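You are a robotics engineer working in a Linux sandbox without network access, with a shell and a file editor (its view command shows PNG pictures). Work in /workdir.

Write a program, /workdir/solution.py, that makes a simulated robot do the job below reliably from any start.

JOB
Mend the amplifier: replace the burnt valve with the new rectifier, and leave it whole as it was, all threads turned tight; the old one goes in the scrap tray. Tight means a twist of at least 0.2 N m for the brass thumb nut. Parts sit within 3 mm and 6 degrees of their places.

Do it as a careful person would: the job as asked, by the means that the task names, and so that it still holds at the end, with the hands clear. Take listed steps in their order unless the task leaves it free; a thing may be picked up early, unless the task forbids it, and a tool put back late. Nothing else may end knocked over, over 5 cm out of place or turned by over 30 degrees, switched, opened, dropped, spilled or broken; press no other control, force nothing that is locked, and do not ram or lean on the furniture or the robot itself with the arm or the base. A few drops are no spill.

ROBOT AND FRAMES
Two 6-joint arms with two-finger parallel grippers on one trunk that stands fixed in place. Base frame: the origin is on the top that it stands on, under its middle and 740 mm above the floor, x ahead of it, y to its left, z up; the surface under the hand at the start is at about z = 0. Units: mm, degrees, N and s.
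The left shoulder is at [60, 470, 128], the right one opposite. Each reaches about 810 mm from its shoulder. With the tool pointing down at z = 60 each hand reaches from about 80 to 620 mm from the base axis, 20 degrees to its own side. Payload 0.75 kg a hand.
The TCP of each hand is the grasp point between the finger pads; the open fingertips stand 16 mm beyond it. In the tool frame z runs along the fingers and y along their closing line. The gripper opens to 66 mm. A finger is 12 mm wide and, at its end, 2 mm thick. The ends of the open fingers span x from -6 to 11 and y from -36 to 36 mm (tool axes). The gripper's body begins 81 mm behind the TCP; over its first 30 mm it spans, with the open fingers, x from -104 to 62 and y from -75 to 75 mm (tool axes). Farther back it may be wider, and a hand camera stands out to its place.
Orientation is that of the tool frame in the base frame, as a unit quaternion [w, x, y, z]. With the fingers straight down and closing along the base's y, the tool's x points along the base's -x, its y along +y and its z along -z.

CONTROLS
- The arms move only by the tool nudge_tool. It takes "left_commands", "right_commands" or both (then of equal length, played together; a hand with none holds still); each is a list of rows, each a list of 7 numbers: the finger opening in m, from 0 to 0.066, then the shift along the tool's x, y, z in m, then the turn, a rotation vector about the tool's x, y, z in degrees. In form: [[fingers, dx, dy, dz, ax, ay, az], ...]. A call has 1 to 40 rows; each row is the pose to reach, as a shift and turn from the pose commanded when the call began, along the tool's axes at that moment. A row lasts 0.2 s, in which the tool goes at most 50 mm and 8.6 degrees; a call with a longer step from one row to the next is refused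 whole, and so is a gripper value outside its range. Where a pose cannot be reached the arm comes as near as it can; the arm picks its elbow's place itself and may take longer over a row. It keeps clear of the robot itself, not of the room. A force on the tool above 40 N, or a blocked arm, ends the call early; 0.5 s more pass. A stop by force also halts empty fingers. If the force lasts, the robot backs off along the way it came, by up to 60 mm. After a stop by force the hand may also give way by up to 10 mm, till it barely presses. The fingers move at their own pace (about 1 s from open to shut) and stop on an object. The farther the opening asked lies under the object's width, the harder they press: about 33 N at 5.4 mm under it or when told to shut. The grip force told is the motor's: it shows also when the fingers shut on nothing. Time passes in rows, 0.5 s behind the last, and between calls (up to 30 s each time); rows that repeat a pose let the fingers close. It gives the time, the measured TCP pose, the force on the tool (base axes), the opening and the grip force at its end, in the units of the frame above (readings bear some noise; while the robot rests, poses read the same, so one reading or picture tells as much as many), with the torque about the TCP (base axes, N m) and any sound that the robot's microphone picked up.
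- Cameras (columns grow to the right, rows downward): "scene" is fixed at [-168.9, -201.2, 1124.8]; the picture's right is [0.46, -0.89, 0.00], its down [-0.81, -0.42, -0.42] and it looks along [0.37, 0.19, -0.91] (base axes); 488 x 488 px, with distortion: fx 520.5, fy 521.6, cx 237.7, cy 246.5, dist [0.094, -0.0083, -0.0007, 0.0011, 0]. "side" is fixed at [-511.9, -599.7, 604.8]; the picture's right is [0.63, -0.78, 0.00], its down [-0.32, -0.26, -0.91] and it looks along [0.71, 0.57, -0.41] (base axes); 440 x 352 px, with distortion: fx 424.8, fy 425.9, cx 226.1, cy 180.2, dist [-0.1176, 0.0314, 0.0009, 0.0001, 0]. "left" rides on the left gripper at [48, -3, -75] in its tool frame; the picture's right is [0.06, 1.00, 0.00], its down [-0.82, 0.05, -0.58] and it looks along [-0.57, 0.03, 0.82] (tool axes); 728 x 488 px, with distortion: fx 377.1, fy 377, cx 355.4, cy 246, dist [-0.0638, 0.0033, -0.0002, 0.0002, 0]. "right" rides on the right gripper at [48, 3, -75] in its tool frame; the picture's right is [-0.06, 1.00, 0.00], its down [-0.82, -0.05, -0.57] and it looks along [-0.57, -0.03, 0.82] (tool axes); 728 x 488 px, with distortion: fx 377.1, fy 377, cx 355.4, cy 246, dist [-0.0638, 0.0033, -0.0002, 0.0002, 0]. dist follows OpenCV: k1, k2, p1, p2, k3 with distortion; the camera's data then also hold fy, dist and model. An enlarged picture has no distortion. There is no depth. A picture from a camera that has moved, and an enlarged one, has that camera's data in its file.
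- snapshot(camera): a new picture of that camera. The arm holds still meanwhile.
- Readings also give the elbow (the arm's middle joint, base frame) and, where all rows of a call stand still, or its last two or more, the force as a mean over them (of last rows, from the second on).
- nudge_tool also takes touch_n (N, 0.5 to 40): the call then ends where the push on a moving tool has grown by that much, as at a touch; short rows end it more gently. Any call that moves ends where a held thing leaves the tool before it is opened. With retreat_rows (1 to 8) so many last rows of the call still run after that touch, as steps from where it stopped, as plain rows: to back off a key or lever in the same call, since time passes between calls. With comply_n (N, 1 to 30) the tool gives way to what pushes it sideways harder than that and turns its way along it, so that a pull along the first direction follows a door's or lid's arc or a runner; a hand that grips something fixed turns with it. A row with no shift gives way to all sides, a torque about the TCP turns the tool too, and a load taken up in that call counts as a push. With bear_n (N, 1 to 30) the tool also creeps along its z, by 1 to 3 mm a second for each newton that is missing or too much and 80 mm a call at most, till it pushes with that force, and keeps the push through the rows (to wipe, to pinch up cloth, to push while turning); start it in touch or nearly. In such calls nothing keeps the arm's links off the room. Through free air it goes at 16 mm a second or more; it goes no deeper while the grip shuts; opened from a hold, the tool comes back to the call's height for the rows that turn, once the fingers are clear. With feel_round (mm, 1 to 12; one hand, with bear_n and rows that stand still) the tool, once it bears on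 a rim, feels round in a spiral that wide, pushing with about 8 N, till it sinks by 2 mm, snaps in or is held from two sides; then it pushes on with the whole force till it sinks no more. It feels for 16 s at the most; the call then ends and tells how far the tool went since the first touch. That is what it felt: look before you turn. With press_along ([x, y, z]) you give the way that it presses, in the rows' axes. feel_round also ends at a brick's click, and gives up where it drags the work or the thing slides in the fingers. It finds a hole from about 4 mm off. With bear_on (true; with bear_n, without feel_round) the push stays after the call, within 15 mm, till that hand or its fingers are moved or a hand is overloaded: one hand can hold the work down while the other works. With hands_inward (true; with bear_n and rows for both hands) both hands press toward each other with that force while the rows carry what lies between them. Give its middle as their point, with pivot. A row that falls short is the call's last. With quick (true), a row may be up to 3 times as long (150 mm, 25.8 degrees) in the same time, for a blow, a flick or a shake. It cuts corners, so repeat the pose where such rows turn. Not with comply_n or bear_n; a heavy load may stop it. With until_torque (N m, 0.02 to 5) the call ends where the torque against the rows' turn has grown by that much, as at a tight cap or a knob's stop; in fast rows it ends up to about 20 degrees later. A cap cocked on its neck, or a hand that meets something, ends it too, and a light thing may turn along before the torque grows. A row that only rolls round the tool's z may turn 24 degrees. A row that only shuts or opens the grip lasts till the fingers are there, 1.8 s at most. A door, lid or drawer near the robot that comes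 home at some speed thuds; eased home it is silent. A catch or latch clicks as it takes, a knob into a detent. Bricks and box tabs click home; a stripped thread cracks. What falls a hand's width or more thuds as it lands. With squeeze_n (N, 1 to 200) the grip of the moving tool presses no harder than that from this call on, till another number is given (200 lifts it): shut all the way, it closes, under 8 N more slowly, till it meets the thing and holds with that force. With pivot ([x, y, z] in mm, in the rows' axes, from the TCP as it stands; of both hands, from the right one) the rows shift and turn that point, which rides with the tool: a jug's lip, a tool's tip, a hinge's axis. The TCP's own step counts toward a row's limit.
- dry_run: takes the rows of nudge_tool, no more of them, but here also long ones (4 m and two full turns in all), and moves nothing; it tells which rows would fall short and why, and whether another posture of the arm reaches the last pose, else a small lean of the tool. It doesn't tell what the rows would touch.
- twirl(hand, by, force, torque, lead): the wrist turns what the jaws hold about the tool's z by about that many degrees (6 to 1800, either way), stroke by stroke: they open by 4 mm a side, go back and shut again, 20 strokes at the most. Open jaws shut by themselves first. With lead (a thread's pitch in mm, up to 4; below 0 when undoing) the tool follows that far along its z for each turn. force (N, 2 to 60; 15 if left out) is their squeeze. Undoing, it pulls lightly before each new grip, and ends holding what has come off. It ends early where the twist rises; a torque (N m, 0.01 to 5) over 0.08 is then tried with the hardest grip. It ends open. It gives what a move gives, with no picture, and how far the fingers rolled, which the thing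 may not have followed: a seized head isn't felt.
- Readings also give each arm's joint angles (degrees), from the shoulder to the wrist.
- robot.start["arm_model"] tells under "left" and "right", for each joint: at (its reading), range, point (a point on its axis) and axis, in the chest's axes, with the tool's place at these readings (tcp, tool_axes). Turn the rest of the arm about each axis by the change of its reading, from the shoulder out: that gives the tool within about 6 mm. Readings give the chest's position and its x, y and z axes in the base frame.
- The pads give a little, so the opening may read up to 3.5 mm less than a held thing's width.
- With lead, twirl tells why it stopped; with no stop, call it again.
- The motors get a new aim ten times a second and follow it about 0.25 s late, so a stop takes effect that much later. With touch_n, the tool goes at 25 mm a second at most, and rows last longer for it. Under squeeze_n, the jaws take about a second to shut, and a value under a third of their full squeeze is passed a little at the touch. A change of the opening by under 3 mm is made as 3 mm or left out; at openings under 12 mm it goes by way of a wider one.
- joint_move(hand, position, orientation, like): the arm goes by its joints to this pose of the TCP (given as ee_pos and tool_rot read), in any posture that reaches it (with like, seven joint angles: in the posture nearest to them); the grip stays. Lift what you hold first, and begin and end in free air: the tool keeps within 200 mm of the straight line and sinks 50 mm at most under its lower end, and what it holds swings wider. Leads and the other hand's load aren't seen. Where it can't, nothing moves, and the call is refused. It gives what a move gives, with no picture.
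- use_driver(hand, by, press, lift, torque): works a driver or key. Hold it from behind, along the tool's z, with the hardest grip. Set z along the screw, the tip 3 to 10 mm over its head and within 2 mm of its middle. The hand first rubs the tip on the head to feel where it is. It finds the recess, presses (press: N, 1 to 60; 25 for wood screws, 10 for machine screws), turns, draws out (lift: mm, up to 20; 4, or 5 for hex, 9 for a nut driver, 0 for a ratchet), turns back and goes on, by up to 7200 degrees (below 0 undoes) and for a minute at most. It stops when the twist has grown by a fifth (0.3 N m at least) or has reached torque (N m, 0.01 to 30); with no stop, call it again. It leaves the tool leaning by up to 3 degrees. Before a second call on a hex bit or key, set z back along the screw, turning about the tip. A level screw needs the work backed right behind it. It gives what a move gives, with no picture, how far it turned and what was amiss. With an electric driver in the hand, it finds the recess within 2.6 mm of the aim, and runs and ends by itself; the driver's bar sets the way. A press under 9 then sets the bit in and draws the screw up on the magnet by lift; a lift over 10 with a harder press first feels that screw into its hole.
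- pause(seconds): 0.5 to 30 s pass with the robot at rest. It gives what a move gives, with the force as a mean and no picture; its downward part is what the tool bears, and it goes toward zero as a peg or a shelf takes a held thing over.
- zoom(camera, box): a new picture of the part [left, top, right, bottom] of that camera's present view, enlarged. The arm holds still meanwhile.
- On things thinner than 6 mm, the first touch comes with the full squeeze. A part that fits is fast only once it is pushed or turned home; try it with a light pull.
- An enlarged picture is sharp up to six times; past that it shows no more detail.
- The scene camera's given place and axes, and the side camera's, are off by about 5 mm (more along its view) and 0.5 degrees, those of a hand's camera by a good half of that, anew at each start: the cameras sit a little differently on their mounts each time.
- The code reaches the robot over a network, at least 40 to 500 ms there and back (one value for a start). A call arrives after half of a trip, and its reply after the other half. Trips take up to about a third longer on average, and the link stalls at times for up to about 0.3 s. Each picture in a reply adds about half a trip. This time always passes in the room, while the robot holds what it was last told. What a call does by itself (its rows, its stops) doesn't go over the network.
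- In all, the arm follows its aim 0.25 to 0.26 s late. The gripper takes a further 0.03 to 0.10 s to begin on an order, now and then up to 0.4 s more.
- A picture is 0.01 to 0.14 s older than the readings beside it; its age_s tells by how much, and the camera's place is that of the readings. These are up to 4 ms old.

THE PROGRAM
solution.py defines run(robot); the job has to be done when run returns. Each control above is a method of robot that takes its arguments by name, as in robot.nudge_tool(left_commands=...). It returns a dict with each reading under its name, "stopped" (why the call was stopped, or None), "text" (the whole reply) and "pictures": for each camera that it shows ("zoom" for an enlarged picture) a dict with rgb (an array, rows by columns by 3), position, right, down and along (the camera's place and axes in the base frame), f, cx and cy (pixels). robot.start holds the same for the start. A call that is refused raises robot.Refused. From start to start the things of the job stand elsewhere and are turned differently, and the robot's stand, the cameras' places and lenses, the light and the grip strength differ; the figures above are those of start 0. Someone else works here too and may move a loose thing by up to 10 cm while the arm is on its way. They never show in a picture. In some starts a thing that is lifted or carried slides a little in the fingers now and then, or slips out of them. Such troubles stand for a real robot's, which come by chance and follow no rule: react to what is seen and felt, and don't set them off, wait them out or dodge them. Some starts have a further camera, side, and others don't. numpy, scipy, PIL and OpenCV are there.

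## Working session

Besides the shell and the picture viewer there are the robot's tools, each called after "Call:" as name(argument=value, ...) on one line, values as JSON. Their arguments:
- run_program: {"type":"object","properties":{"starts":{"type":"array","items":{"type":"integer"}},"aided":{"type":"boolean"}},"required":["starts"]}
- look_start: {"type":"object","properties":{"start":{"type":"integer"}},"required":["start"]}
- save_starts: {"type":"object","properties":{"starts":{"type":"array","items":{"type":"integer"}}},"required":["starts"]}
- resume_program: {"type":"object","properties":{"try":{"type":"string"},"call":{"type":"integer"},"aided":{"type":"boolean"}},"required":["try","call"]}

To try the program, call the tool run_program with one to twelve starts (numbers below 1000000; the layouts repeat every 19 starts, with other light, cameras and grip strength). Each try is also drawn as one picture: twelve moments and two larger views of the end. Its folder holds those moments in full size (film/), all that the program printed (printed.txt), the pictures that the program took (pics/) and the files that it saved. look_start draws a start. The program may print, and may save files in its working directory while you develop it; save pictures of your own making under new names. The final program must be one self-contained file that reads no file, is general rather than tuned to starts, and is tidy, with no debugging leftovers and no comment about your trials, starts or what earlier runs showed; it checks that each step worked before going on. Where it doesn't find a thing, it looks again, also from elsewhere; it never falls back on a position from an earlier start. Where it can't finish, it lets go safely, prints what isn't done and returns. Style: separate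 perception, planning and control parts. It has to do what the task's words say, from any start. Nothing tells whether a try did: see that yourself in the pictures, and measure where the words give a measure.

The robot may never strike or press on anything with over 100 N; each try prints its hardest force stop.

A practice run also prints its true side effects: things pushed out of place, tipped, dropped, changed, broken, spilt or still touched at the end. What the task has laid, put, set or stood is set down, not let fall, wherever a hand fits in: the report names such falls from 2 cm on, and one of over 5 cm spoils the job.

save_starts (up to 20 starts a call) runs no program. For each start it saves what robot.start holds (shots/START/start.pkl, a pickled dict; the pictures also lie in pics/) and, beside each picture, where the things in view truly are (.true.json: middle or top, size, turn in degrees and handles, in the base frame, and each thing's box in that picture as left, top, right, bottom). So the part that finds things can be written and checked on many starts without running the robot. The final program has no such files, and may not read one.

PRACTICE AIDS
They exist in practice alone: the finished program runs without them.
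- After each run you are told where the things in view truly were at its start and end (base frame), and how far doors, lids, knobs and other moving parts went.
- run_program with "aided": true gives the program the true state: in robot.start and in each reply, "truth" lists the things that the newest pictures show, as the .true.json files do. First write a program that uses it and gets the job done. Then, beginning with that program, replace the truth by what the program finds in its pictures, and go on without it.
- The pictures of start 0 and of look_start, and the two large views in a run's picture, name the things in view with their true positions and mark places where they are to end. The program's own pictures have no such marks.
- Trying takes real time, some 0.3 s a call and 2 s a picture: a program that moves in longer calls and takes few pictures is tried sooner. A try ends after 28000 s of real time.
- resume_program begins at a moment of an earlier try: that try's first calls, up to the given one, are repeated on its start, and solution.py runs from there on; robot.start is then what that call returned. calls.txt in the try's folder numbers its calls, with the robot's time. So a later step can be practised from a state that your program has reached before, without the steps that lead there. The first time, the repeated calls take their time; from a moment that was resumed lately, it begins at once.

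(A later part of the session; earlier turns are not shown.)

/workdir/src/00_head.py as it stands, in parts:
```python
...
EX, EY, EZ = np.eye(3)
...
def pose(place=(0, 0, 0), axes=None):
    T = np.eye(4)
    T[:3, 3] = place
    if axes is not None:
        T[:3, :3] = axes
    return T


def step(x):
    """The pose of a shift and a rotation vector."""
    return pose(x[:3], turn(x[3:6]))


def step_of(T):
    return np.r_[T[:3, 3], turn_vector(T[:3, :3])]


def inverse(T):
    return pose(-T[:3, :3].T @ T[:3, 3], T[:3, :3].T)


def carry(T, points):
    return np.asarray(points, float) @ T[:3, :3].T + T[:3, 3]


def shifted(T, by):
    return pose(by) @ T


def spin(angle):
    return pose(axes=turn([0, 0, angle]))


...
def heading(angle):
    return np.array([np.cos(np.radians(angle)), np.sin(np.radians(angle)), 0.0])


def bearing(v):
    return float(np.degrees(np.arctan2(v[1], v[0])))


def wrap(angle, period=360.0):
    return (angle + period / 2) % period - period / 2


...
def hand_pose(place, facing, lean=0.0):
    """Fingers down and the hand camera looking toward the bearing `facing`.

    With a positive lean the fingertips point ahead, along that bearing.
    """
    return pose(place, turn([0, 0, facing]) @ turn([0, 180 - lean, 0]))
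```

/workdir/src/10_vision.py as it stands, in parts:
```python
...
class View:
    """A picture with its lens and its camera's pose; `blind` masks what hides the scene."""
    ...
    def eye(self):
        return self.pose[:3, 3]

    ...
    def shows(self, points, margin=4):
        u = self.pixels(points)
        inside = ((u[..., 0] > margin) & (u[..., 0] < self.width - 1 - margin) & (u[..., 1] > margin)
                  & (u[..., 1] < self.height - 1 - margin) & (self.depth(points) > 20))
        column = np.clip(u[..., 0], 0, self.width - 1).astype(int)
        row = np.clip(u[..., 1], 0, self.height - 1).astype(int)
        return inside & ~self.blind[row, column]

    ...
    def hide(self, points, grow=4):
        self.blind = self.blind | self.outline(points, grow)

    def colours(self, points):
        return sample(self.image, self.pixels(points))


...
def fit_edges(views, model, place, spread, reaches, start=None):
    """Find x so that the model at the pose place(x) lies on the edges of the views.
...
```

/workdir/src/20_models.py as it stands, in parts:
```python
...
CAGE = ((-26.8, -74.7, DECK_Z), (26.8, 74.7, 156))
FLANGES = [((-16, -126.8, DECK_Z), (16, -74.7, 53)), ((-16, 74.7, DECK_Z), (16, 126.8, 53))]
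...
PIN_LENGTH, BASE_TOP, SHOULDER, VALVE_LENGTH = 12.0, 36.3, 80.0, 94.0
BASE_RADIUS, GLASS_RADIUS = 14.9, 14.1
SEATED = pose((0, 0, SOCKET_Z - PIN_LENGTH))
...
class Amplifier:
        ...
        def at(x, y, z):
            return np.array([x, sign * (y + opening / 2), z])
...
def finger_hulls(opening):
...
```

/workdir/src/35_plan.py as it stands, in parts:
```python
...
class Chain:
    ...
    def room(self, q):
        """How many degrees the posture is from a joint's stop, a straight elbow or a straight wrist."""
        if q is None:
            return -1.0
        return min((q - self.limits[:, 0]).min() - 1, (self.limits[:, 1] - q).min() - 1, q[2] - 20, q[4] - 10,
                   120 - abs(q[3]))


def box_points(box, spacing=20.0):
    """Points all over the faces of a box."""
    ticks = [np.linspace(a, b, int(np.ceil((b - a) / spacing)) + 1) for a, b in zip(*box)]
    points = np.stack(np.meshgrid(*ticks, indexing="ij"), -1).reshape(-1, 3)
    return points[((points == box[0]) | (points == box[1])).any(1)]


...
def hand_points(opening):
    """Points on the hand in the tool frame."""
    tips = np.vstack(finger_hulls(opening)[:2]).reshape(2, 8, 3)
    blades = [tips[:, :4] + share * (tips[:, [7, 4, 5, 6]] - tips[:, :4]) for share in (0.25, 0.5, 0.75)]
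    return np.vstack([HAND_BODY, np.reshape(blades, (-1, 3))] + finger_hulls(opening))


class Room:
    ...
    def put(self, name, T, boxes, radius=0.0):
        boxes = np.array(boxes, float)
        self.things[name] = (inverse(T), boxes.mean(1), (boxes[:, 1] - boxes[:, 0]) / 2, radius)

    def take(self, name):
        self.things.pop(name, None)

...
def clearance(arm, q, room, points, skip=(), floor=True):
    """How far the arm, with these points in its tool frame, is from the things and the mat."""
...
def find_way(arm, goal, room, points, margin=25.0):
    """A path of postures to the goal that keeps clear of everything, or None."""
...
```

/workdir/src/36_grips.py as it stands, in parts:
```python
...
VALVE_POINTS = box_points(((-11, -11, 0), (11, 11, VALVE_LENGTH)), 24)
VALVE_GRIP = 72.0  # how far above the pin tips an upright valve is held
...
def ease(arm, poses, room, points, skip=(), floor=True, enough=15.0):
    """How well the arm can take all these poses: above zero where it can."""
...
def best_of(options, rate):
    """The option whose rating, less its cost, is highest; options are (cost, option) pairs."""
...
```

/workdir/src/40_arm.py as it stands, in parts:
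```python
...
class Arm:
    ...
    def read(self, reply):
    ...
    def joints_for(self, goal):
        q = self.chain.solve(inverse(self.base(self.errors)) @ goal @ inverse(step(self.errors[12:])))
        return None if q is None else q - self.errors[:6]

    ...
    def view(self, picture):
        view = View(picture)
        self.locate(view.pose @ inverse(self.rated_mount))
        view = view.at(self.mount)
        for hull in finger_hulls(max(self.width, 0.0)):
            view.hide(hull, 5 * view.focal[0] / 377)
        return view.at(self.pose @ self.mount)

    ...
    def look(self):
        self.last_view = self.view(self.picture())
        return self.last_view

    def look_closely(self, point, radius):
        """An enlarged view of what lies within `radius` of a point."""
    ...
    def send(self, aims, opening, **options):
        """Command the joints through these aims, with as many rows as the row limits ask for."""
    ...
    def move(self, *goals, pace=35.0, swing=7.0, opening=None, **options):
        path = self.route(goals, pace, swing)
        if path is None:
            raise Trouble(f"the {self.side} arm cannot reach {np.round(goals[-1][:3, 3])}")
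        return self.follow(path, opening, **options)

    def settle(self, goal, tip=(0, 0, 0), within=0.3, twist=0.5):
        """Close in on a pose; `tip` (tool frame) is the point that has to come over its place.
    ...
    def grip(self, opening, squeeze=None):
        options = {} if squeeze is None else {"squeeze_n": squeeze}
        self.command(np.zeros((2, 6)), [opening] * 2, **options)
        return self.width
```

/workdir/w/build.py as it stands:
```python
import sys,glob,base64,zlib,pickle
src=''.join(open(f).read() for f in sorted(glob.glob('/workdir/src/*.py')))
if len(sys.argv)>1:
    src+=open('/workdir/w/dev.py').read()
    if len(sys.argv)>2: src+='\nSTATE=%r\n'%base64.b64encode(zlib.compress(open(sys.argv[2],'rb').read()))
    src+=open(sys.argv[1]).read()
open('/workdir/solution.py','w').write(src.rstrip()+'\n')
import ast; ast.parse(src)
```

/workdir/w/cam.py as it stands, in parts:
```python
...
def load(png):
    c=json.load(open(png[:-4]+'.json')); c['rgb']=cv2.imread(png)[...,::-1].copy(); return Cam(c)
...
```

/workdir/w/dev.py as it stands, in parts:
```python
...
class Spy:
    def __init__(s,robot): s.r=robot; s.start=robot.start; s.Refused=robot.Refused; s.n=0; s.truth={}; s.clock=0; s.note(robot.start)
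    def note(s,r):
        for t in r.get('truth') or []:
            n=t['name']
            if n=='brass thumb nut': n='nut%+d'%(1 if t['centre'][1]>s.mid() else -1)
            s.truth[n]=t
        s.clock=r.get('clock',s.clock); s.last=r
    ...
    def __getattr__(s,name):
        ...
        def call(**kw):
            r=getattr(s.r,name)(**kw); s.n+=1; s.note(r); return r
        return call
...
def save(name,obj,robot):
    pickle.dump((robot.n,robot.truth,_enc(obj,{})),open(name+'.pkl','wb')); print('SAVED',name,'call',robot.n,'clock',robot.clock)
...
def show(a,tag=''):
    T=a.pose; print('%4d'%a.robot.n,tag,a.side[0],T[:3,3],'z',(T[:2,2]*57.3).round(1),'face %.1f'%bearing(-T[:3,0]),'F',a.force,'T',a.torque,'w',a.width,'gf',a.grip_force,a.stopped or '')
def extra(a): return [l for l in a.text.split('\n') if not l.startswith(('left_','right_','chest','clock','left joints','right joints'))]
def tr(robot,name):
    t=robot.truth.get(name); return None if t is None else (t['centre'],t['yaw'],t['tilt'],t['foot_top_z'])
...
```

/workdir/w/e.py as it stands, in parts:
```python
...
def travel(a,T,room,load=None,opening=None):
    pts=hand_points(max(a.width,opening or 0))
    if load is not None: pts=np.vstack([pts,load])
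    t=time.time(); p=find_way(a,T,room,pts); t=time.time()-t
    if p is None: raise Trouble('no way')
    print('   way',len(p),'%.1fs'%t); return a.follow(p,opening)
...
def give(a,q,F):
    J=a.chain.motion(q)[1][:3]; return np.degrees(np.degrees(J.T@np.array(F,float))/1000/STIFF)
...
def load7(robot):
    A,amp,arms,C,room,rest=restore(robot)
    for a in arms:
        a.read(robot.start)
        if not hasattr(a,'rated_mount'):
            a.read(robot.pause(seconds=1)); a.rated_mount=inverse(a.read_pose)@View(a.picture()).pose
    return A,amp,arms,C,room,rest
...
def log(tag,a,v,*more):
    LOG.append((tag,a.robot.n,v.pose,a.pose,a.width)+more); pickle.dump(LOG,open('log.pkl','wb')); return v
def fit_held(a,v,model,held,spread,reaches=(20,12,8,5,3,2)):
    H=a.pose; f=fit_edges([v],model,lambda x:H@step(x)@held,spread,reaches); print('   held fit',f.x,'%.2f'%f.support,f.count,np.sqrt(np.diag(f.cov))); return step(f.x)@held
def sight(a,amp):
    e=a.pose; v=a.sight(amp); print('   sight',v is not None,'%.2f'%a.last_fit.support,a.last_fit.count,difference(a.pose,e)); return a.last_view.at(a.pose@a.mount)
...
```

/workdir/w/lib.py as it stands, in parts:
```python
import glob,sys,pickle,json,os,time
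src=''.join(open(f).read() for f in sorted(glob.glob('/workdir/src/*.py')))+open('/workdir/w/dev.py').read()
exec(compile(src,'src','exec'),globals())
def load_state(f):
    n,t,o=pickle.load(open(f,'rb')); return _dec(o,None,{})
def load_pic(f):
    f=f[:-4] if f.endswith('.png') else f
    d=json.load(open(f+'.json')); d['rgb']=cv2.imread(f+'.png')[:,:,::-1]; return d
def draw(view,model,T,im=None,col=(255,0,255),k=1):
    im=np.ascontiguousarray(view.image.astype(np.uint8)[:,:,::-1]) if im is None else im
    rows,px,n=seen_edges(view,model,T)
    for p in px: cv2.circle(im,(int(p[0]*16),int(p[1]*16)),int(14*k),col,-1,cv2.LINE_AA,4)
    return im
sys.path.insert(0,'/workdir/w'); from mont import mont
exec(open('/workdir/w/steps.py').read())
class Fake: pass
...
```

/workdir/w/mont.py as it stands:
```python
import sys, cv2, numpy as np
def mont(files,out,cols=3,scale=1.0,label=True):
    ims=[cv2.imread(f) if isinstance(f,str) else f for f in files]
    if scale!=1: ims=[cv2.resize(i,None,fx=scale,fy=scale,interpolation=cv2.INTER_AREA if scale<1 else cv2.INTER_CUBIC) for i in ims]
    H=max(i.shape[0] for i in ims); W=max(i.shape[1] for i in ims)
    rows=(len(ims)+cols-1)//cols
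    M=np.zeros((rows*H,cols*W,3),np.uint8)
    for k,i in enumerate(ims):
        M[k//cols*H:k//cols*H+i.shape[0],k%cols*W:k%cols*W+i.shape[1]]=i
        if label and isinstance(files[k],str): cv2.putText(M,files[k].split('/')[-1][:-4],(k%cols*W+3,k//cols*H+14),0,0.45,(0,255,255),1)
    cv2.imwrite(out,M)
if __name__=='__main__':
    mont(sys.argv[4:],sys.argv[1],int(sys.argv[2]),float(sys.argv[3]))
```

Call:
resume_program(try="015_start0", call=276, aided=true)

```text
start 0: the program ran to its end; ended at 753 s after 46 calls; force stops 0; side effects: none; picture: runs/016_start0/film.png
truly, at the start (base frame, mm): valve cage middle [165.0, -40.0, 103.0], turned -90.0 degrees; output valve middle [165.0, 6.0, 99.0], turned -90.0 degrees; output valve middle [165.0, -86.0, 99.0], turned -90.0 degrees; rectifier middle [88.0, 211.0, 14.0], turned -136.0 degrees; brass thumb nut middle [165.0, 72.0, 60.0], turned -90.0 degrees; brass thumb nut middle [165.0, -152.0, 60.0], turned -90.0 degrees; burnt valve middle [165.0, -40.0, 99.0], turned -90.0 degrees; amp scrap top [265.0, -320.0, 4.0], turned -90.0 degrees; scrap tray middle [265.0, -320.0, 15.0], turned -90.0 degrees; leaflet middle [402.0, 215.0, 133.0], turned -90.0 degrees; amplifier chassis middle [205.0, -40.0, 56.0], turned -90.0 degrees; valve stand middle [235.0, 190.0, 9.0], turned -90.0 degrees; valve socket carton middle [515.0, -500.0, 40.0], turned -94.0 degrees; mixed part carton middle [505.0, 760.0, 50.0], turned -93.0 degrees
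truly, at the end (base frame, mm): valve cage middle [-85.0, -238.0, 53.0], turned -91.0 degrees; output valve middle [165.0, 7.0, 99.0], turned -90.0 degrees; output valve middle [165.0, -86.0, 99.0], turned -90.0 degrees; rectifier middle [47.0, 111.0, 47.0], turned 95.0 degrees; brass thumb nut middle [145.0, 289.0, 7.0], turned -90.0 degrees; brass thumb nut middle [146.0, -255.0, 7.0], turned -65.0 degrees; burnt valve middle [264.0, -322.0, 18.0], turned -176.0 degrees; amp scrap top [265.0, -320.0, 4.0], turned -90.0 degrees; amplifier chassis middle [205.0, -40.0, 56.0], turned -90.0 degrees; valve stand middle [235.0, 190.0, 9.0], turned -90.0 degrees; leaflet middle [402.0, 215.0, 133.0], turned -90.0 degrees; scrap tray middle [265.0, -320.0, 15.0], turned -90.0 degrees; valve socket carton middle [515.0, -500.0, 40.0], turned -94.0 degrees
4  38.48   1.31]
 289 at l [-93.66 265.83  21.03] z [ 23.7 -21. ] face 137.8 F [-1.2 -0.1  3.7] T [ 0.06 -0.06  0.01] w 42.0 gf 0.1 
[ 1.13  0.28 -0.91 -0.28  0.09 -0.21]
 290 grip l [-93.57 265.3   20.59] z [ 23.5 -21.1] face 137.9 F [-4.4 -0.5  4.8] T [ 0.04 -0.1   0.08] w 26.4 gf 33.7 
   held fit [-0.24  1.48  1.25  0.04  1.84 -0.91] 0.77 54 [0.11 0.18 0.22 1.64 0.51 1.11]
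([89.0, 213.0, 58.0], -135.0, 92, [35.0, 80.0])
[[  -0.78    0.62    0.   -115.27]
 [  -0.62   -0.78    0.    152.67]
 [   0.      0.      1.      0.  ]
 [   0.      0.      0.      1.  ]]
   way 26 0.4s
 295 over l [-119.42  156.07   96.34] z [ 29.9 -37.8] face -52.4 F [ 0.3 -1.9  2.7] T [ 0.02 -0.11  0.07] w 26.4 gf 32.6 
   sight True 0.60 207 [ 1.28  0.09  0.56  0.05 -0.32  0.16]
   held fit [ 0.42  0.04 -0.15  0.13 -0.23 -0.23] 0.71 50 [0.11 0.22 0.17 1.65 0.54 1.08]
([49.0, 112.0, 73.0], 96.0, 1, [26.0, 120.0]) [ 50.48 111.84  74.16] [-0.19  0.71 57.3 ]
SAVED s8 call 298 clock 716.9
[[-0.018644805914336482, -0.5468195775412459, -0.8370429115695742, 55.50277219967205], [-0.9998262146031441, 0.009972752503803948, 0.015755786083549505, -0.8194888849214584], [-0.0002679512479091433, 0.8371910737025345, -0.5469104856672813, 42.672227975559814], [0.0, 0.0, 0.0, 1.0]] [[-0.7821065599018165, 0.6231447094845195, 0.0, -115.27047696609011], [-0.6231447094845195, -0.7821065599018165, 0.0, 152.67207828115534], [0.0, 0.0, 1.0, 0.0], [0.0, 0.0, 0.0, 1.0]]
6 [-114.3   153.49    6.6 ] [-0.37 -0.18 57.3 ] [2.5 3.5 1.9]
4 [-114.35  152.84    4.44] [ 0.09  0.19 57.3 ] [1.4 3.3 1.4]
2 [-116.24  150.83    3.2 ] [ 0.23  0.43 57.3 ] [-1.7 -1.   3.1]
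0 [-117.32  151.18    1.52] [ 0.31  0.24 57.3 ] [-2.1  0.4  4.3]
-2 [-116.18  150.81    1.38] [-0.18  0.53 57.3 ] [0.2 2.2 8. ]
-4 [-115.59  150.55    1.32] [-0.63  0.79 57.29] [-1.9  6.2 14.8]
([47.0, 111.0, 47.0], 96.0, 1, [0.0, 94.0])
 306 light l [-119.62  155.83   67.4 ] z [ 30.1 -37.7] face -53.6 F [-0.8  0.4  6.3] T [-0.05 -0.17 -0.06] w 27.5 gf 4.1 
 307 34 l [-119.46  156.24   67.1 ] z [ 30.1 -37.5] face -53.5 F [ 1.   1.3 -1.1] T [-0.11 -0.07  0.03] w 34.5 gf 0.1 
([47.0, 111.0, 47.0], 95.0, 0, [0.0, 94.0])
([47.0, 111.0, 47.0], 95.0, 0, [0.0, 94.0])
   way 16 0.4s
   sight True 0.81 232 [-0.22  0.16 -1.07  0.09  0.03 -0.03]
   way 17 0.2s
   sight True 0.82 51 [-0.23 -0.   -0.07  0.    0.14 -0.03]
   way 48 1.4s
   sight False 1.00 12 [ 0.46  0.24 -0.79  0.11 -0.    0.04]
([47.0, 111.0, 47.0], 95.0, 0, [0.0, 94.0])
SAVED s9 call 322 clock 752.3
```

```bash
cd /workdir; head -12 runs/016_start0/printed.txt; cp runs/016_start0/s[89].pkl w/; ls runs/016_start0/pics/*.png | tr '\n' ' '; python3 w/mont.py w/a.png 4 0.62 $(ls runs/016_start0/pics/*.png | tail -13 | head -12)
```

```text
   way 16 0.1s
   way 10 0.1s
   sight True 0.85 374 [ 0.3  -0.39  0.29 -0.06 -0.06  0.01]
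   way 23 0.2s
   sight False 0.00 0 [ 0.74  0.11  0.12  0.01 -0.12  0.05]
valve 0.8709677419354839 [-76.42 251.51  15.56] [-42.44  38.48   1.31]
 289 at l [-93.66 265.83  21.03] z [ 23.7 -21. ] face 137.8 F [-1.2 -0.1  3.7] T [ 0.06 -0.06  0.01] w 42.0 gf 0.1 
[ 1.13  0.28 -0.91 -0.28  0.09 -0.21]
 290 grip l [-93.57 265.3   20.59] z [ 23.5 -21.1] face 137.9 F [-4.4 -0.5  4.8] T [ 0.04 -0.1   0.08] w 26.4 gf 33.7 
   held fit [-0.24  1.48  1.25  0.04  1.84 -0.91] 0.77 54 [0.11 0.18 0.22 1.64 0.51 1.11]
([89.0, 213.0, 58.0], -135.0, 92, [35.0, 80.0])
[[  -0.78    0.62    0.   -115.27]
runs/016_start0/pics/320_right.png runs/016_start0/pics/322_left.png runs/016_start0/pics/324_right.png runs/016_start0/pics/327_left.png runs/016_start0/pics/330_left.png runs/016_start0/pics/335_left.png runs/016_start0/pics/337_left.png runs/016_start0/pics/341_left.png runs/016_start0/pics/350_left.png runs/016_start0/pics/353_left.png runs/016_start0/pics/356_left.png runs/016_start0/pics/358_left.png runs/016_start0/pics/359_zoom.png runs/016_start0/pics/361_left.png runs/016_start0/pics/362_zoom.png runs/016_start0/pics/367_left.png runs/016_start0/pics/368_zoom.png 
```

View /workdir/w/a.png

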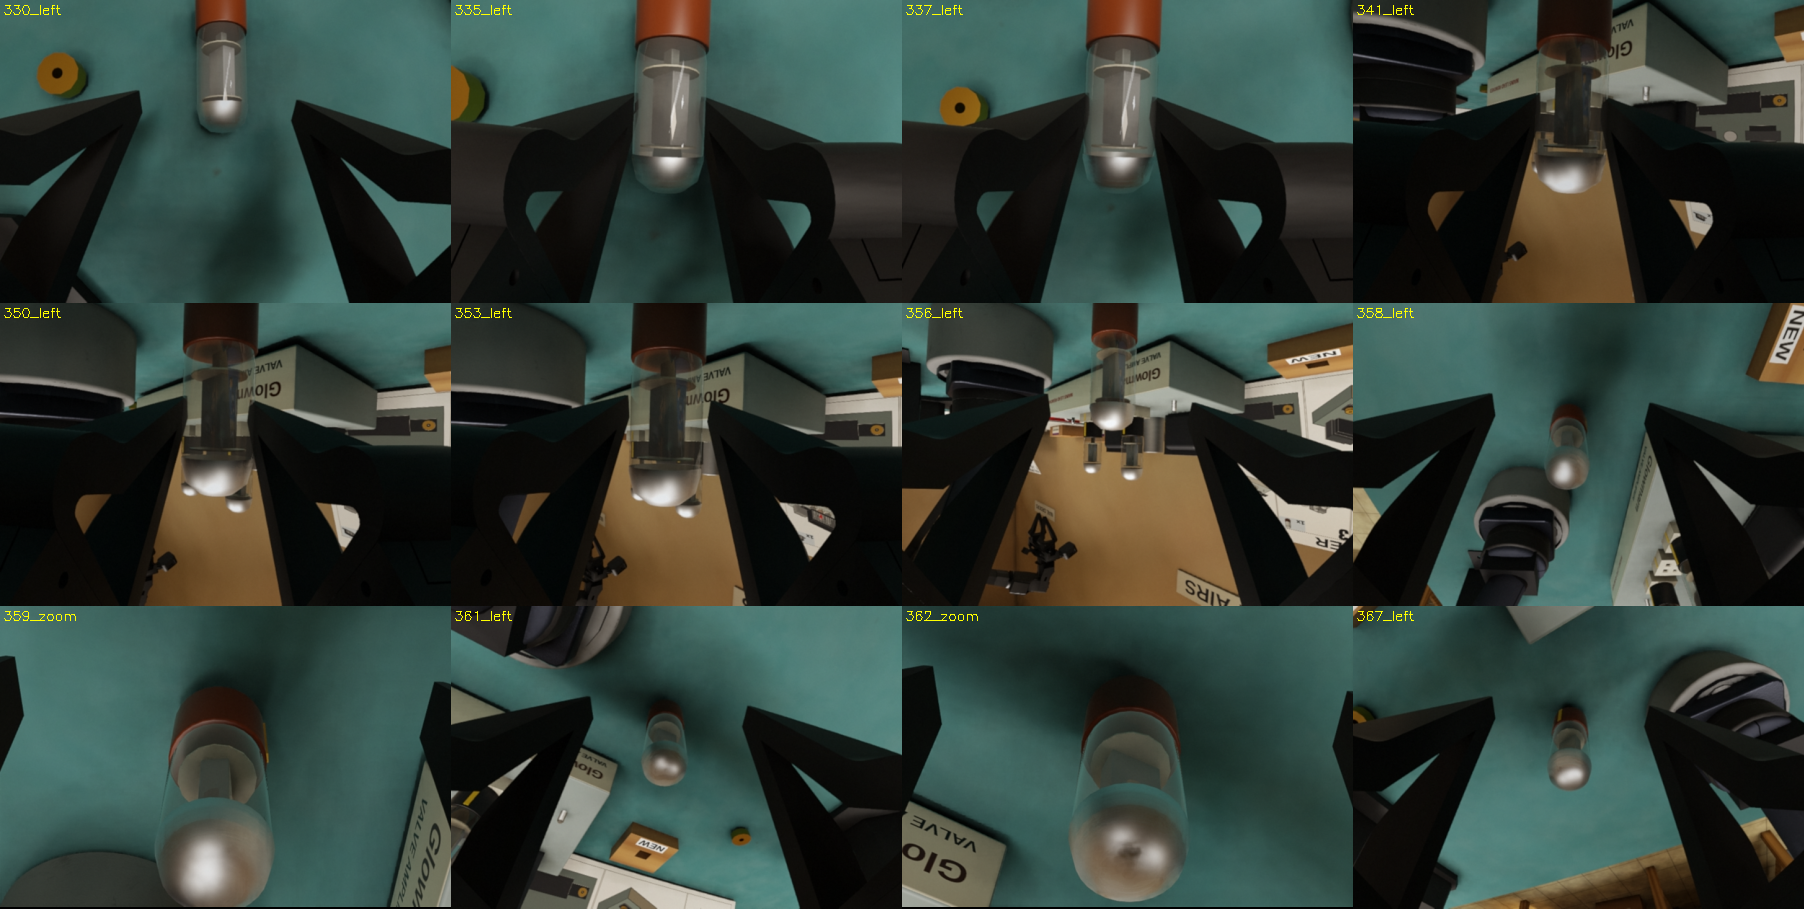

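```bash
cd /workdir; tail -3 runs/016_start0/calls.txt; cat > src/30_find.py <<'E'


# ======================================================================================
# Perception: finding the things
# ======================================================================================

def stripe_bearing(view, valve):
    """The bearing, in the valve's frame, of the yellow stripe on its base; None if it does not show."""
    local = view.at(inverse(valve) @ view.pose)
    angles = bearing(local.eye) + np.arange(-68.0, 68.1)
    around = np.array([heading(a) for a in angles]) * (BASE_RADIUS + 0.3)
    points = around[:, None] + np.linspace(PIN_LENGTH + 5, BASE_TOP - 5, 12)[:, None] * EZ
    if local.shows(points).mean() < 0.9:
        return None
    red, green, blue = np.moveaxis(local.colours(points), -1, 0)
    yellow = np.median((np.minimum(red, green) - blue) / (red + green + blue + 10), axis=1)
    yellow -= np.median(yellow)
    peak = yellow.argmax()
    band = np.flatnonzero((yellow > yellow[peak] / 2) & (abs(np.arange(len(angles)) - peak) < 22))
    if yellow[peak] < 0.08 or not 6 <= len(band) <= 30 or band[0] == 0 or band[-1] == len(angles) - 1:
        return None
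    return float(wrap(angles[band].mean()))
E
cat >> w/lib.py <<'E'
def logged(run):
    L=pickle.load(open(f'/workdir/runs/{run}/log.pkl','rb')); fs=sorted(glob.glob(f'/workdir/runs/{run}/pics/*.png'),key=lambda f:int(f.split('/')[-1].split('_')[0]))
    num={int(f.split('/')[-1].split('_')[0]):f for f in fs}
    off=max(range(-400,400),key=lambda o:sum((l[1]+o) in num for l in L))
    out=[]
    for l in L:
        f=num.get(l[1]+off)
        if f is None: continue
        v=View(load_pic(f)).at(inverse(l[3])@l[2]); v.raw=v.at(l[2]); 
        for h in finger_hulls(max(l[4],0)): v.hide(h,5*v.focal[0]/377)
        raw=v.raw; v=v.at(l[2]); v.raw=raw; v.hand=l[3]; v.tag=l[0]; v.more=l[5:]; v.file=f; out.append(v)
    return out
E
cat > w/t.py <<'E'
exec(open('/workdir/w/lib.py').read())
vs=logged('016_start0'); print([v.tag for v in vs]); ims=[]
U=pose([-117,151,0])
for v in vs[6:]:
    f=fit_edges([v],valve_model,lambda x:U@step(x),[5,5,3,.5,.5,.01],(30,20,12,8,5,3) ); V=U@step(f.x); print(v.tag,'%.2f'%f.support,f.count,f.x,V[:3,3],stripe_bearing(v,V),bearing(v.eye-V[:3,3]))
    if v.tag=='zoom': ims.append(draw(v,valve_model,V))
G=np.array([[-0.0186, -0.5468, -0.837, 55.5], [-0.9998, 0.00997, 0.01576, -0.82], [-0.00027, 0.8372, -0.5469, 42.67], [0.0, 0.0, 0.0, 1.0]])
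for v in vs[1:5]:
    H=v.hand; f=fit_edges([v.raw],valve_model,lambda x:H@step(x)@G,[4,1,4,2,8,2],(20,12,8,5,3,2)); print(v.tag,'%.2f'%f.support,f.count,f.x,np.sqrt(np.diag(f.cov))); V=H@step(f.x)@G; print(V[:3,3],V[:3,2]*57.3)
    if len(ims)<6: ims.append(draw(v.raw,valve_model,V))
mont(ims,'w/a.png',3,0.8)
E
python3 w/t.py
```

```text
320 752.3 s nudge_tool
321 752.4 s snapshot
322 752.9 s zoom
['over', 'down', 'open', 'back', 'round', 'zoom', 'round', 'zoom', 'zoom']
round 0.60 72 [-0.09  1.22  0.93  0.01 -0.03 -0.  ] [-117.09  152.22    0.93] None -149.7557185322283
zoom 0.44 53 [-0.68  0.92  1.7   0.1  -0.04  0.  ] [-117.68  151.92    1.7 ] None -149.6750409152585
zoom 0.66 80 [-1.81  1.12  0.1  -0.05 -0.23  0.  ] [-118.81  152.12    0.1 ] 8.012916811257611 -29.632122352265096
down 0.70 63 [-0.07 -0.02 -0.09  0.18  0.28 -0.26] [0.1  0.2  0.18 1.65 0.5  1.08]
[-116.08  150.62    1.  ] [-0.21  0.72 57.29]
open 0.74 70 [-2.67 -0.88 -2.68  0.44 -1.23 -0.07] [0.1  0.19 0.15 1.63 0.43 1.1 ]
[-116.59  150.78    0.73] [-0.76  1.27 57.28]
back 0.27 25 [ 1.7   0.08  2.38 -1.29 -3.05  1.82] [0.29 0.2  0.5  1.62 1.48 1.14]
[-144.37  196.54   29.39] [-3.42  0.42 57.19]
round 0.06 5 [ 1.72  0.09  2.   -0.04  1.78  0.01] [2.51 0.49 2.55 1.93 7.52 1.77]
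[-115.33  257.69   80.91] [ -0.62 -49.13  29.47]
```

View /workdir/w/a.png

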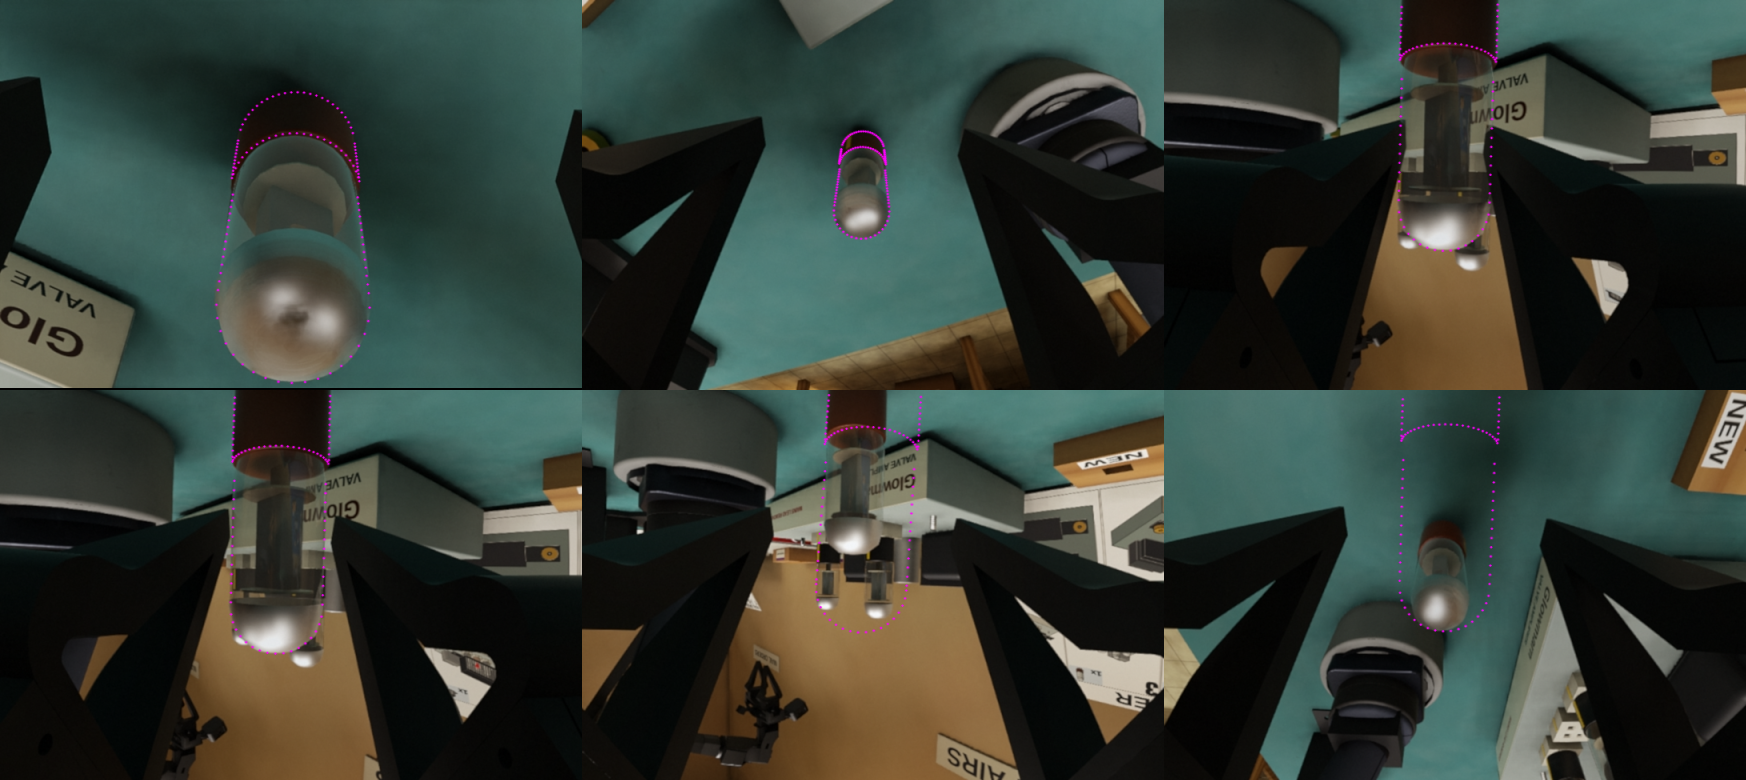

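```bash
cd /workdir; python3 - <<'E'
p='w/dev.py'; s=open(p).read()
s=s.replace("s.n=0; s.truth={}","s.n=0; s.pics=0; s.truth={}").replace("s.n+=1; s.note(r)","s.n+=1; s.pics+=name in('snapshot','zoom'); s.note(r)")
open(p,'w').write(s)
p='w/steps.py'; s=open(p).read()
s=s.replace("LOG.append((tag,a.robot.n,","LOG.append((tag,a.robot.pics,")
s=s.replace("H=a.pose; f=fit_edges([v],model","H=a.pose; v=v.at(v.pose); v.blind=v.blind&False; f=fit_edges([v],model")
open(p,'w').write(s)
p='w/lib.py'; s=open(p).read()
s=s[:s.index('def logged')]+'''def logged(run):
    L=pickle.load(open(f'/workdir/runs/{run}/log.pkl','rb')); fs=sorted([f for f in glob.glob(f'/workdir/runs/{run}/pics/*.png') if not f.split('/')[-1].startswith('000_')],key=lambda f:int(f.split('/')[-1].split('_')[0]))
    pos=[np.array(json.load(open(f[:-4]+'.json'))['f']) for f in fs]
    off=max(range(-1,4),key=lambda o:sum(0<=l[1]+o<len(fs) and (('zoom' in fs[l[1]+o])==('zoom' in l[0])) for l in L)+.1*o)
    out=[]
    for l in L:
        f=fs[l[1]+off]
        v=View(load_pic(f)).at(inverse(l[3])@l[2]); raw=v.at(l[2])
        for h in finger_hulls(max(l[4],0)): v.hide(h,5*v.focal[0]/377)
        v=v.at(l[2]); v.raw=raw; v.hand=l[3]; v.tag=l[0]; v.more=l[5:]; v.file=f; out.append(v)
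    return out
'''
open(p,'w').write(s)
E
cat >> src/36_grips.py <<'E'


def socket_grips(arm):
    """Hand poses at the valve in the middle socket; leaning only helps along the arm's reach."""
    for facing, lean in itertools.product(range(-180, 180, 15), (0, 6, 12, 18, 24)):
        yield abs(facing) / 400 + lean / 40, hand_pose(carry(SEATED, VALVE_GRIP * EZ), facing, lean)
E
cat w/steps.py > w/e.py; cat >> w/e.py <<'E'
def run(robot):
    robot=Spy(robot); A,amp,arms,C,room,rest=load7(robot); L,R=arms; a=L
    U=pose([-118,151,0]); a.look(); v=log('zoom',a,a.look_closely(carry(U,[0,0,40]),50))
    f=fit_edges([v],valve_model,lambda x:U@step(x),[5,5,3,.5,.5,.01],(30,20,12,8,5,3)); U=U@step(f.x*[1,1,1,0,0,0]); b=stripe_bearing(v,U); print(f.support,U[:3,3],b)
    U=U@spin(b+180); room.take('rect'); P=hand_points(40)
    def rate(T):
        H=U@inverse(SEATED)@T
        return min(ease(a,[T,shifted(T,25*EZ),shifted(T,[-55,0,28])],room,P,enough=4),ease(a,[H,shifted(H,50*EZ)],room,P))
    T=best_of(socket_grips(a),rate); print(bearing(-T[:3,0]),T[:3,2]*57.3,rate(T),a.joints_for(T))
    room.put('rect',U,[((0,0,0),(0,0,94))],15); H=U@inverse(SEATED)@T
    travel(a,shifted(H,50*EZ),room,opening=50); sight(a,amp); v=log('zoom',a,a.look_closely(carry(U,[0,0,50]),45))
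    f=fit_edges([v],valve_model,lambda x:U@step(x),[3,3,2,.5,.5,.01],(30,20,12,8,5,3)); U=U@step(f.x*[1,1,1,0,0,0]); b=stripe_bearing(v,U); print(f.support,U[:3,3],b)
    if b is not None: U=U@spin(b+180)
    H=U@inverse(SEATED)@T; a.move(H,pace=8); print(a.settle(H,within=0.4)); show(a,'at'); log('at',a,a.look())
    a.grip(0,8); a.grip(0,200); show(a,'grip'); G=inverse(a.pose)@U; room.take('rect'); print(tr(robot,'rectifier'))
    a.move(shifted(a.pose,30*EZ),pace=12); log('held',a,a.look()); v=log('zoom',a,a.look_closely(carry(a.pose@G,[0,0,55]),40)); G=fit_held(a,v,valve_model,G,[2,1,2,1.5,3,.01],(24,16,10,6,4)); print(stripe_bearing(v,a.pose@G),tr(robot,'rectifier'))
    T=SEATED@inverse(G)
    travel(a,shifted(T,[-55,0,28]),room,carry(G,VALVE_POINTS)); log('front',a,sight(a,amp))
    a.move(shifted(T,[0,0,24]),pace=12); a.settle(shifted(T,19*EZ),G[:3,3],within=0.8); log('hover',a,sight(a,amp))
    v=log('zoom',a,a.look_closely(carry(a.pose@G,[0,0,45]),45)); G=fit_held(a,v,valve_model,G,[2,1,2,1.5,3,.01],(24,16,10,6,4)); print(stripe_bearing(v,a.pose@G))
    T=SEATED@inverse(G); print(a.settle(shifted(T,16*EZ),G[:3,3],within=0.3))
    def st(tag): V=a.pose@G; print(robot.n,tag,V[:3,3],V[:2,2]*57.3,'yaw %.1f'%bearing(V[:3,0]),a.force,extra(a))
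    st('ready'); a.look(); print(tr(robot,'rectifier')); a.G=G
    save('s10',(A,amp,arms,C,room,rest),robot)
    for z in(13,10,7):
        a.move(shifted(T,z*EZ),pace=2); st(z)
    log('in',a,a.look()); print(tr(robot,'rectifier'))
    for F in(3,6,9,12,15,18,21,24,27,30):
        z=(a.pose@G)[2,3]
        q=a.joints_for(shifted(T,max(z-52-1,-1)*EZ)); a.send([q+give(a,q,[0,0,-F])]*2,0); st(F)
    log('pushed',a,a.look()); print(tr(robot,'rectifier'))
    a.send([a.q]*3,0); st('relaxed'); a.grip(36); st('open'); a.move(shifted(a.pose,50*EZ),pace=10); log('after',a,sight(a,amp)); print(tr(robot,'rectifier'))
    amp.valves={-1,0,1}; room.put('valves',np.eye(4),[((0,y,50),(0,y,146)) for y in(-46,0,46)],15)
    travel(a,hand_pose([-80,20,110],-15,25),room,opening=66); log('check',a,sight(a,amp)); log('zoom',a,a.look_closely([0,0,75],35))
    save('s11',(A,amp,arms,C,room,rest),robot)
E
python3 w/build.py w/e.py w/s9.pkl
```

```text
(no output)
```

Call:
resume_program(try="016_start0", call=322, aided=true)

```text
start 0: the program ran to its end; ended at 834 s after 62 calls; force stops 0; side effects: none; picture: runs/017_start0/film.png
truly, at the start (base frame, mm): valve cage middle [165.0, -40.0, 103.0], turned -90.0 degrees; output valve middle [165.0, 6.0, 99.0], turned -90.0 degrees; output valve middle [165.0, -86.0, 99.0], turned -90.0 degrees; rectifier middle [88.0, 211.0, 14.0], turned -136.0 degrees; brass thumb nut middle [165.0, 72.0, 60.0], turned -90.0 degrees; brass thumb nut middle [165.0, -152.0, 60.0], turned -90.0 degrees; burnt valve middle [165.0, -40.0, 99.0], turned -90.0 degrees; amp scrap top [265.0, -320.0, 4.0], turned -90.0 degrees; scrap tray middle [265.0, -320.0, 15.0], turned -90.0 degrees; leaflet middle [402.0, 215.0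, 133.0], turned -90.0 degrees; amplifier chassis middle [205.0, -40.0, 56.0], turned -90.0 degrees; valve stand middle [235.0, 190.0, 9.0], turned -90.0 degrees; valve socket carton middle [515.0, -500.0, 40.0], turned -94.0 degrees; mixed part carton middle [505.0, 760.0, 50.0], turned -93.0 degrees
truly, at the end (base frame, mm): valve cage middle [-85.0, -238.0, 53.0], turned -91.0 degrees; output valve middle [165.0, 7.0, 99.0], turned -90.0 degrees; output valve middle [165.0, -86.0, 99.0], turned -90.0 degrees; rectifier middle [165.0, -40.0, 99.0], turned -90.0 degrees; brass thumb nut middle [145.0, 289.0, 7.0], turned -90.0 degrees; brass thumb nut middle [146.0, -255.0, 7.0], turned -65.0 degrees; burnt valve middle [264.0, -322.0, 18.0], turned -176.0 degrees; amp scrap top [265.0, -320.0, 4.0], turned -90.0 degrees; amplifier chassis middle [205.0, -40.0, 56.0], turned -90.0 degrees; valve stand middle [235.0, 190.0, 9.0], turned -90.0 degrees; scrap tray middle [265.0, -320.0, 15.0], turned -90.0 degrees; leaflet middle [402.0, 215.0, 133.0], turned -90.0 degrees; valve socket carton middle [515.0, -500.0, 40.0], turned -94.0 degrees
0.7520661157024794 [-117.64  151.68    1.71] 5.461467275145793
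-59.99999999999999 [  0.   -0.  -57.3] 1.0 [79.2  35.85 56.83 -2.91 88.31 19.74]
   way 6 0.1s
   sight False 0.00 0 [ 0.52  1.07 -1.19  0.3  -0.03  0.04]
0.6126126126126126 [-117.78  151.55    2.45] -179.83854907178784
0.6507864046827398
 334 at l [-117.92  150.91   72.63] z [0.  0.2] face 125.6 F [ 0.4 -1.3  0.8] T [-0.07  0.06 -0.06] w 49.9 gf 0.1 
 337 grip l [-117.48  152.35   72.38] z [0.2 0.6] face 125.7 F [1.5 0.5 3.1] T [-0.02 -0.05 -0.07] w 26.4 gf 30.7 
([48.0, 112.0, 47.0], 95.0, 1, [0.0, 94.0])
   held fit [-0.85 -0.76  1.37 -0.88  0.05 -0.  ] 0.71 82 [0.21 0.07 0.28 0.12 0.22 0.01]
None ([47.0, 114.0, 74.0], 96.0, 1, [27.0, 121.0])
   way 36 1.4s
   sight False 0.53 122 [-0.66  0.51 -0.89  0.2   0.05 -0.05]
   sight True 0.58 122 [-0.17  0.27  0.13  0.   -0.    0.08]
   held fit [ 0.24 -0.4  -0.38 -0.55  0.01  0.  ] 0.63 72 [0.23 0.07 0.3  0.12 0.25 0.01]
None
0.6393261065141704
361 ready [-0.64 -0.03 68.39] [0.2  0.24] yaw 0.4 [  1.3 -12.5   1.5] []
([164.0, -39.0, 114.0], -90.0, 1, [67.0, 161.0])
SAVED s10 call 362 clock 797.8
363 13 [ 0.06  0.53 68.45] [0.03 0.13] yaw -0.1 [ 0.7 -4.3  3.4] []
364 10 [ 0.44  0.3  65.05] [-0.02  0.22] yaw -0.0 [ 1.1 -3.   1.9] []
365 7 [ 0.36 -0.32 62.86] [-0.02  0.31] yaw -0.0 [ 1.  -4.9  6.7] []
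([165.0, -40.0, 108.0], -90.0, 0, [61.0, 155.0])
367 3 [ 0.45 -0.28 62.75] [-0.01  0.2 ] yaw -0.0 [-1.4 11.2 -0.4] []
368 6 [ 0.44 -0.25 62.74] [-0.08  0.18] yaw 0.0 [ 1.6 -1.5  6.2] []
369 9 [ 0.42 -0.27 61.54] [-0.06  0.11] yaw 0.0 [0.2 3.5 7.6] []
370 12 [ 0.66 -0.14 58.93] [-0.09  0.  ] yaw 0.0 [ 0.2 -0.2 11. ] []
371 15 [ 0.34 -0.29 57.84] [-0.06  0.12] yaw 0.1 [ 1.9 -6.  17.7] []
372 18 [ 0.4  -0.31 57.35] [-0.1  0.3] yaw 0.1 [ 1.6 -4.3 20.4] []
373 21 [ 0.56 -0.44 53.37] [0.11 0.07] yaw 0.2 [ 1.5 -0.1 18.8] ['heard: snap']
374 24 [ 0.63 -0.58 53.38] [0.06 0.34] yaw 0.2 [ 1.6 -6.5 27.4] []
375 27 [ 0.54 -0.61 53.4 ] [0.12 0.36] yaw 0.2 [ 2.  -4.9 30.6] []
376 30 [ 0.31 -0.79 53.34] [0.31 0.41] yaw 0.2 [ 2.1 -4.2 32.6] []
([165.0, -40.0, 99.0], -90.0, 0, [52.0, 146.0])
378 relaxed [ 0.3  -0.91 53.24] [0.33 0.43] yaw 0.2 [ 0.7  1.1 -0.1] []
379 open [ 0.3  -0.91 53.24] [0.33 0.43] yaw 0.2 [0.3 0.3 0. ] []
   sight True 0.69 179 [-0.13  0.52  0.2   0.1   0.03  0.03]
([165.0, -40.0, 99.0], -90.0, 0, [52.0, 146.0])
   way 18 12.8s
   sight True 0.85 311 [-1.19 -0.33 -0.29  0.06 -0.1  -0.16]
SAVED s11 call 384 clock 833.8
```

```bash
cd /workdir; cp runs/017_start0/s1[01].pkl w/
cat w/steps.py > w/e.py; cat >> w/e.py <<'E'
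def run(robot):
    robot=Spy(robot); A,amp,arms,C,room,rest=load7(robot); L,R=arms; a=R
    travel(L,hand_pose([-110,310,150],-55,20),room); sight(L,amp)
    K=pose([-250,-198,-50])@spin(-1); grip=hand_pose([0,0,143],90,0)
    travel(a,K@shifted(grip,[0,-40,90]),room,opening=66); v=log('far',a,sight(a,amp))
    f=fit_edges([v],cage_model,lambda x:K@step(x),[8,8,3,.7,.7,4],(30,20,12,8,5,3,2)); K=K@step(f.x); print(f.support,f.count,step_of(K),np.sqrt(np.diag(f.cov)))
    a.move(K@shifted(grip,[0,0,40]),pace=15); a.settle(K@shifted(grip,[0,0,38]),within=0.6); v=log('near',a,a.look())
    f=fit_edges([v],cage_model,lambda x:K@step(x),[3,3,2,.3,.3,1],(12,8,5,3,2)); K=K@step(f.x); print(f.support,f.count,step_of(K),np.sqrt(np.diag(f.cov)))
    a.move(K@grip,pace=6); print(a.settle(K@grip,within=0.5)); a.grip(0,200); show(a,'grip'); G=inverse(a.pose)@K
    G=fit_held(a,log('grip',a,a.look()),cage_model,G,[2,2,2,1,.5,1.5],(14,8,5,3,2))
    room.take('cage'); a.move(shifted(a.pose,30*EZ),pace=10); show(a,'lifted'); G=fit_held(a,log('lifted',a,a.look()),cage_model,G,[2,2,2,1,1,1.5],(14,8,5,3,2))
    print(tr(robot,'valve cage'),carry(a.pose@G,[0,0,103])+A,step_of(a.pose@G))
    load=carry(G,np.vstack([box_points(b,26) for b in[CAGE]+FLANGES])); T=inverse(G)
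    travel(a,shifted(T,112*EZ),room,load); log('above',a,sight(a,amp)); G=fit_held(a,a.last_view.at(a.pose@a.mount),cage_model,G,[2,2,2,1,1,1.5],(14,8,5,3,2)); T=inverse(G)
    def st(tag): print(robot.n,tag,step_of(a.pose@G),a.force,a.torque,extra(a))
    tip=carry(G,[0,0,50]); a.settle(shifted(T,108*EZ),tip,within=1); st('top')
    a.move(shifted(T,18*EZ),pace=8); st('low'); log('low',a,sight(a,amp)); a.settle(shifted(T,17*EZ),tip,within=0.4,twist=0.3); st('settled')
    v=log('obs',L,sight(L,amp)); z=log('zoom',L,L.look_closely([0,112,62],35)); K=a.pose@G
    f=fit_edges([v,z],cage_model,lambda x:K@step(x),[3,3,2,1,1,1],(14,8,5,3,2)); print('observer',f.support,f.x,step_of(K@step(f.x)),tr(robot,'valve cage'))
    a.G=G; save('s12',(A,amp,arms,C,room,rest),robot)
    for z in(13,10,7,4,1,-1,-3):
        a.move(shifted(T,z*EZ),pace=2); st(z)
    log('zoom',L,L.look_closely([0,112,62],35)); L.look(); print(tr(robot,'valve cage'))
    a.grip(0,3); st('light'); a.grip(66,200); st('open'); a.move(shifted(a.pose,45*EZ),pace=12); amp.caged=True; log('after',a,sight(a,amp)); print(tr(robot,'valve cage'))
    room.put('cage',np.eye(4),[CAGE]+FLANGES); travel(L,rest['left'],room)
    travel(a,hand_pose([0,-150,130],90,0),room); log('stud',a,sight(a,amp)); log('zoom',a,a.look_closely([0,-112,58],22))
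    save('s13',(A,amp,arms,C,room,rest),robot)
E
python3 w/build.py w/e.py w/s11.pkl
```

```text
(no output)
```

Call:
resume_program(try="017_start0", call=384, aided=true)

```text
start 0: the program crashed; ended at 834 s after 0 calls; force stops 0; side effects: none; picture: runs/018_start0/film.png
truly, at the start (base frame, mm): valve cage middle [165.0, -40.0, 103.0], turned -90.0 degrees; output valve middle [165.0, 6.0, 99.0], turned -90.0 degrees; output valve middle [165.0, -86.0, 99.0], turned -90.0 degrees; rectifier middle [88.0, 211.0, 14.0], turned -136.0 degrees; brass thumb nut middle [165.0, 72.0, 60.0], turned -90.0 degrees; brass thumb nut middle [165.0, -152.0, 60.0], turned -90.0 degrees; burnt valve middle [165.0, -40.0, 99.0], turned -90.0 degrees; amp scrap top [265.0, -320.0, 4.0], turned -90.0 degrees; scrap tray middle [265.0, -320.0, 15.0], turned -90.0 degrees; leaflet middle [402.0, 215.0, 133.0], turned -90.0 degrees; amplifier chassis middle [205.0, -40.0, 56.0], turned -90.0 degrees; valve stand middle [235.0, 190.0, 9.0], turned -90.0 degrees; valve socket carton middle [515.0, -500.0, 40.0], turned -94.0 degrees; mixed part carton middle [505.0, 760.0, 50.0], turned -93.0 degrees
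truly, at the end (base frame, mm): valve cage middle [-85.0, -238.0, 53.0], turned -91.0 degrees; output valve middle [165.0, 7.0, 99.0], turned -90.0 degrees; output valve middle [165.0, -86.0, 99.0], turned -90.0 degrees; rectifier middle [165.0, -40.0, 99.0], turned -90.0 degrees; brass thumb nut middle [145.0, 289.0, 7.0], turned -90.0 degrees; brass thumb nut middle [146.0, -255.0, 7.0], turned -65.0 degrees; burnt valve middle [264.0, -322.0, 18.0], turned -176.0 degrees; amp scrap top [265.0, -320.0, 4.0], turned -90.0 degrees; amplifier chassis middle [205.0, -40.0, 56.0], turned -90.0 degrees; valve stand middle [235.0, 190.0, 9.0], turned -90.0 degrees; scrap tray middle [265.0, -320.0, 15.0], turned -90.0 degrees; leaflet middle [402.0, 215.0, 133.0], turned -90.0 degrees; valve socket carton middle [515.0, -500.0, 40.0], turned -94.0 degrees
Traceback (most recent call last):
  File "solution.py", line 1112, in run
    travel(L,hand_pose([-110,310,150],-55,20),room); sight(L,amp)
    ~~~~~~^^^^^^^^^^^^^^^^^^^^^^^^^^^^^^^^^^^^^^^^^
  File "solution.py", line 1068, in travel
    if p is None: raise Trouble('no way')
                  ^^^^^^^^^^^^^^^^^^^^^^^
<run_path>.Trouble: no way
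```

```bash
cd /workdir; cat > w/t.py <<'E'
exec(open('/workdir/w/lib.py').read())
A,amp,arms,C,room,rest=load_state('w/s11.pkl'); L,R=arms; P=hand_points(66)
print(L.pose,L.q,clearance(L,L.q,room,P))
for T in(hand_pose([-110,310,150],-55,20),hand_pose([-110,270,150],-55,20),hand_pose([-140,250,150],-45,20),hand_pose([-40,300,150],-80,20)):
    q=L.joints_for(T); print(q,L.chain.room(q),clearance(L,q,room,P)); t=time.time(); p=find_way(L,T,room,P); print(p and len(p),time.time()-t)
E
python3 w/t.py
```

```text
[[ -0.87   0.26   0.41 -81.97]
 [  0.24   0.96  -0.12  19.35]
 [ -0.43  -0.01  -0.9  127.33]
 [  0.     0.     0.     1.  ]] [ 97.92  25.27  77.7  -28.64  75.25  89.67] -0.0003526317603927964
[107.45 -38.45 140.58 -19.72  66.94  58.22] 36.418609888887005 53.64560132534288
None 3.9100608825683594
[104.01 -29.66 135.38 -19.5   62.54  55.82] 41.61889098221937 90.85216382133842
None 3.726001501083374
[111.94 -21.63 129.47 -22.74  65.97  74.74] 47.52678229474864 105.08401639717256
None 3.5649638175964355
[ 70.46 -38.13 140.45   1.15  58.86 -10.52] 36.54842346191643 67.46411160610138
10 0.0620725154876709
```

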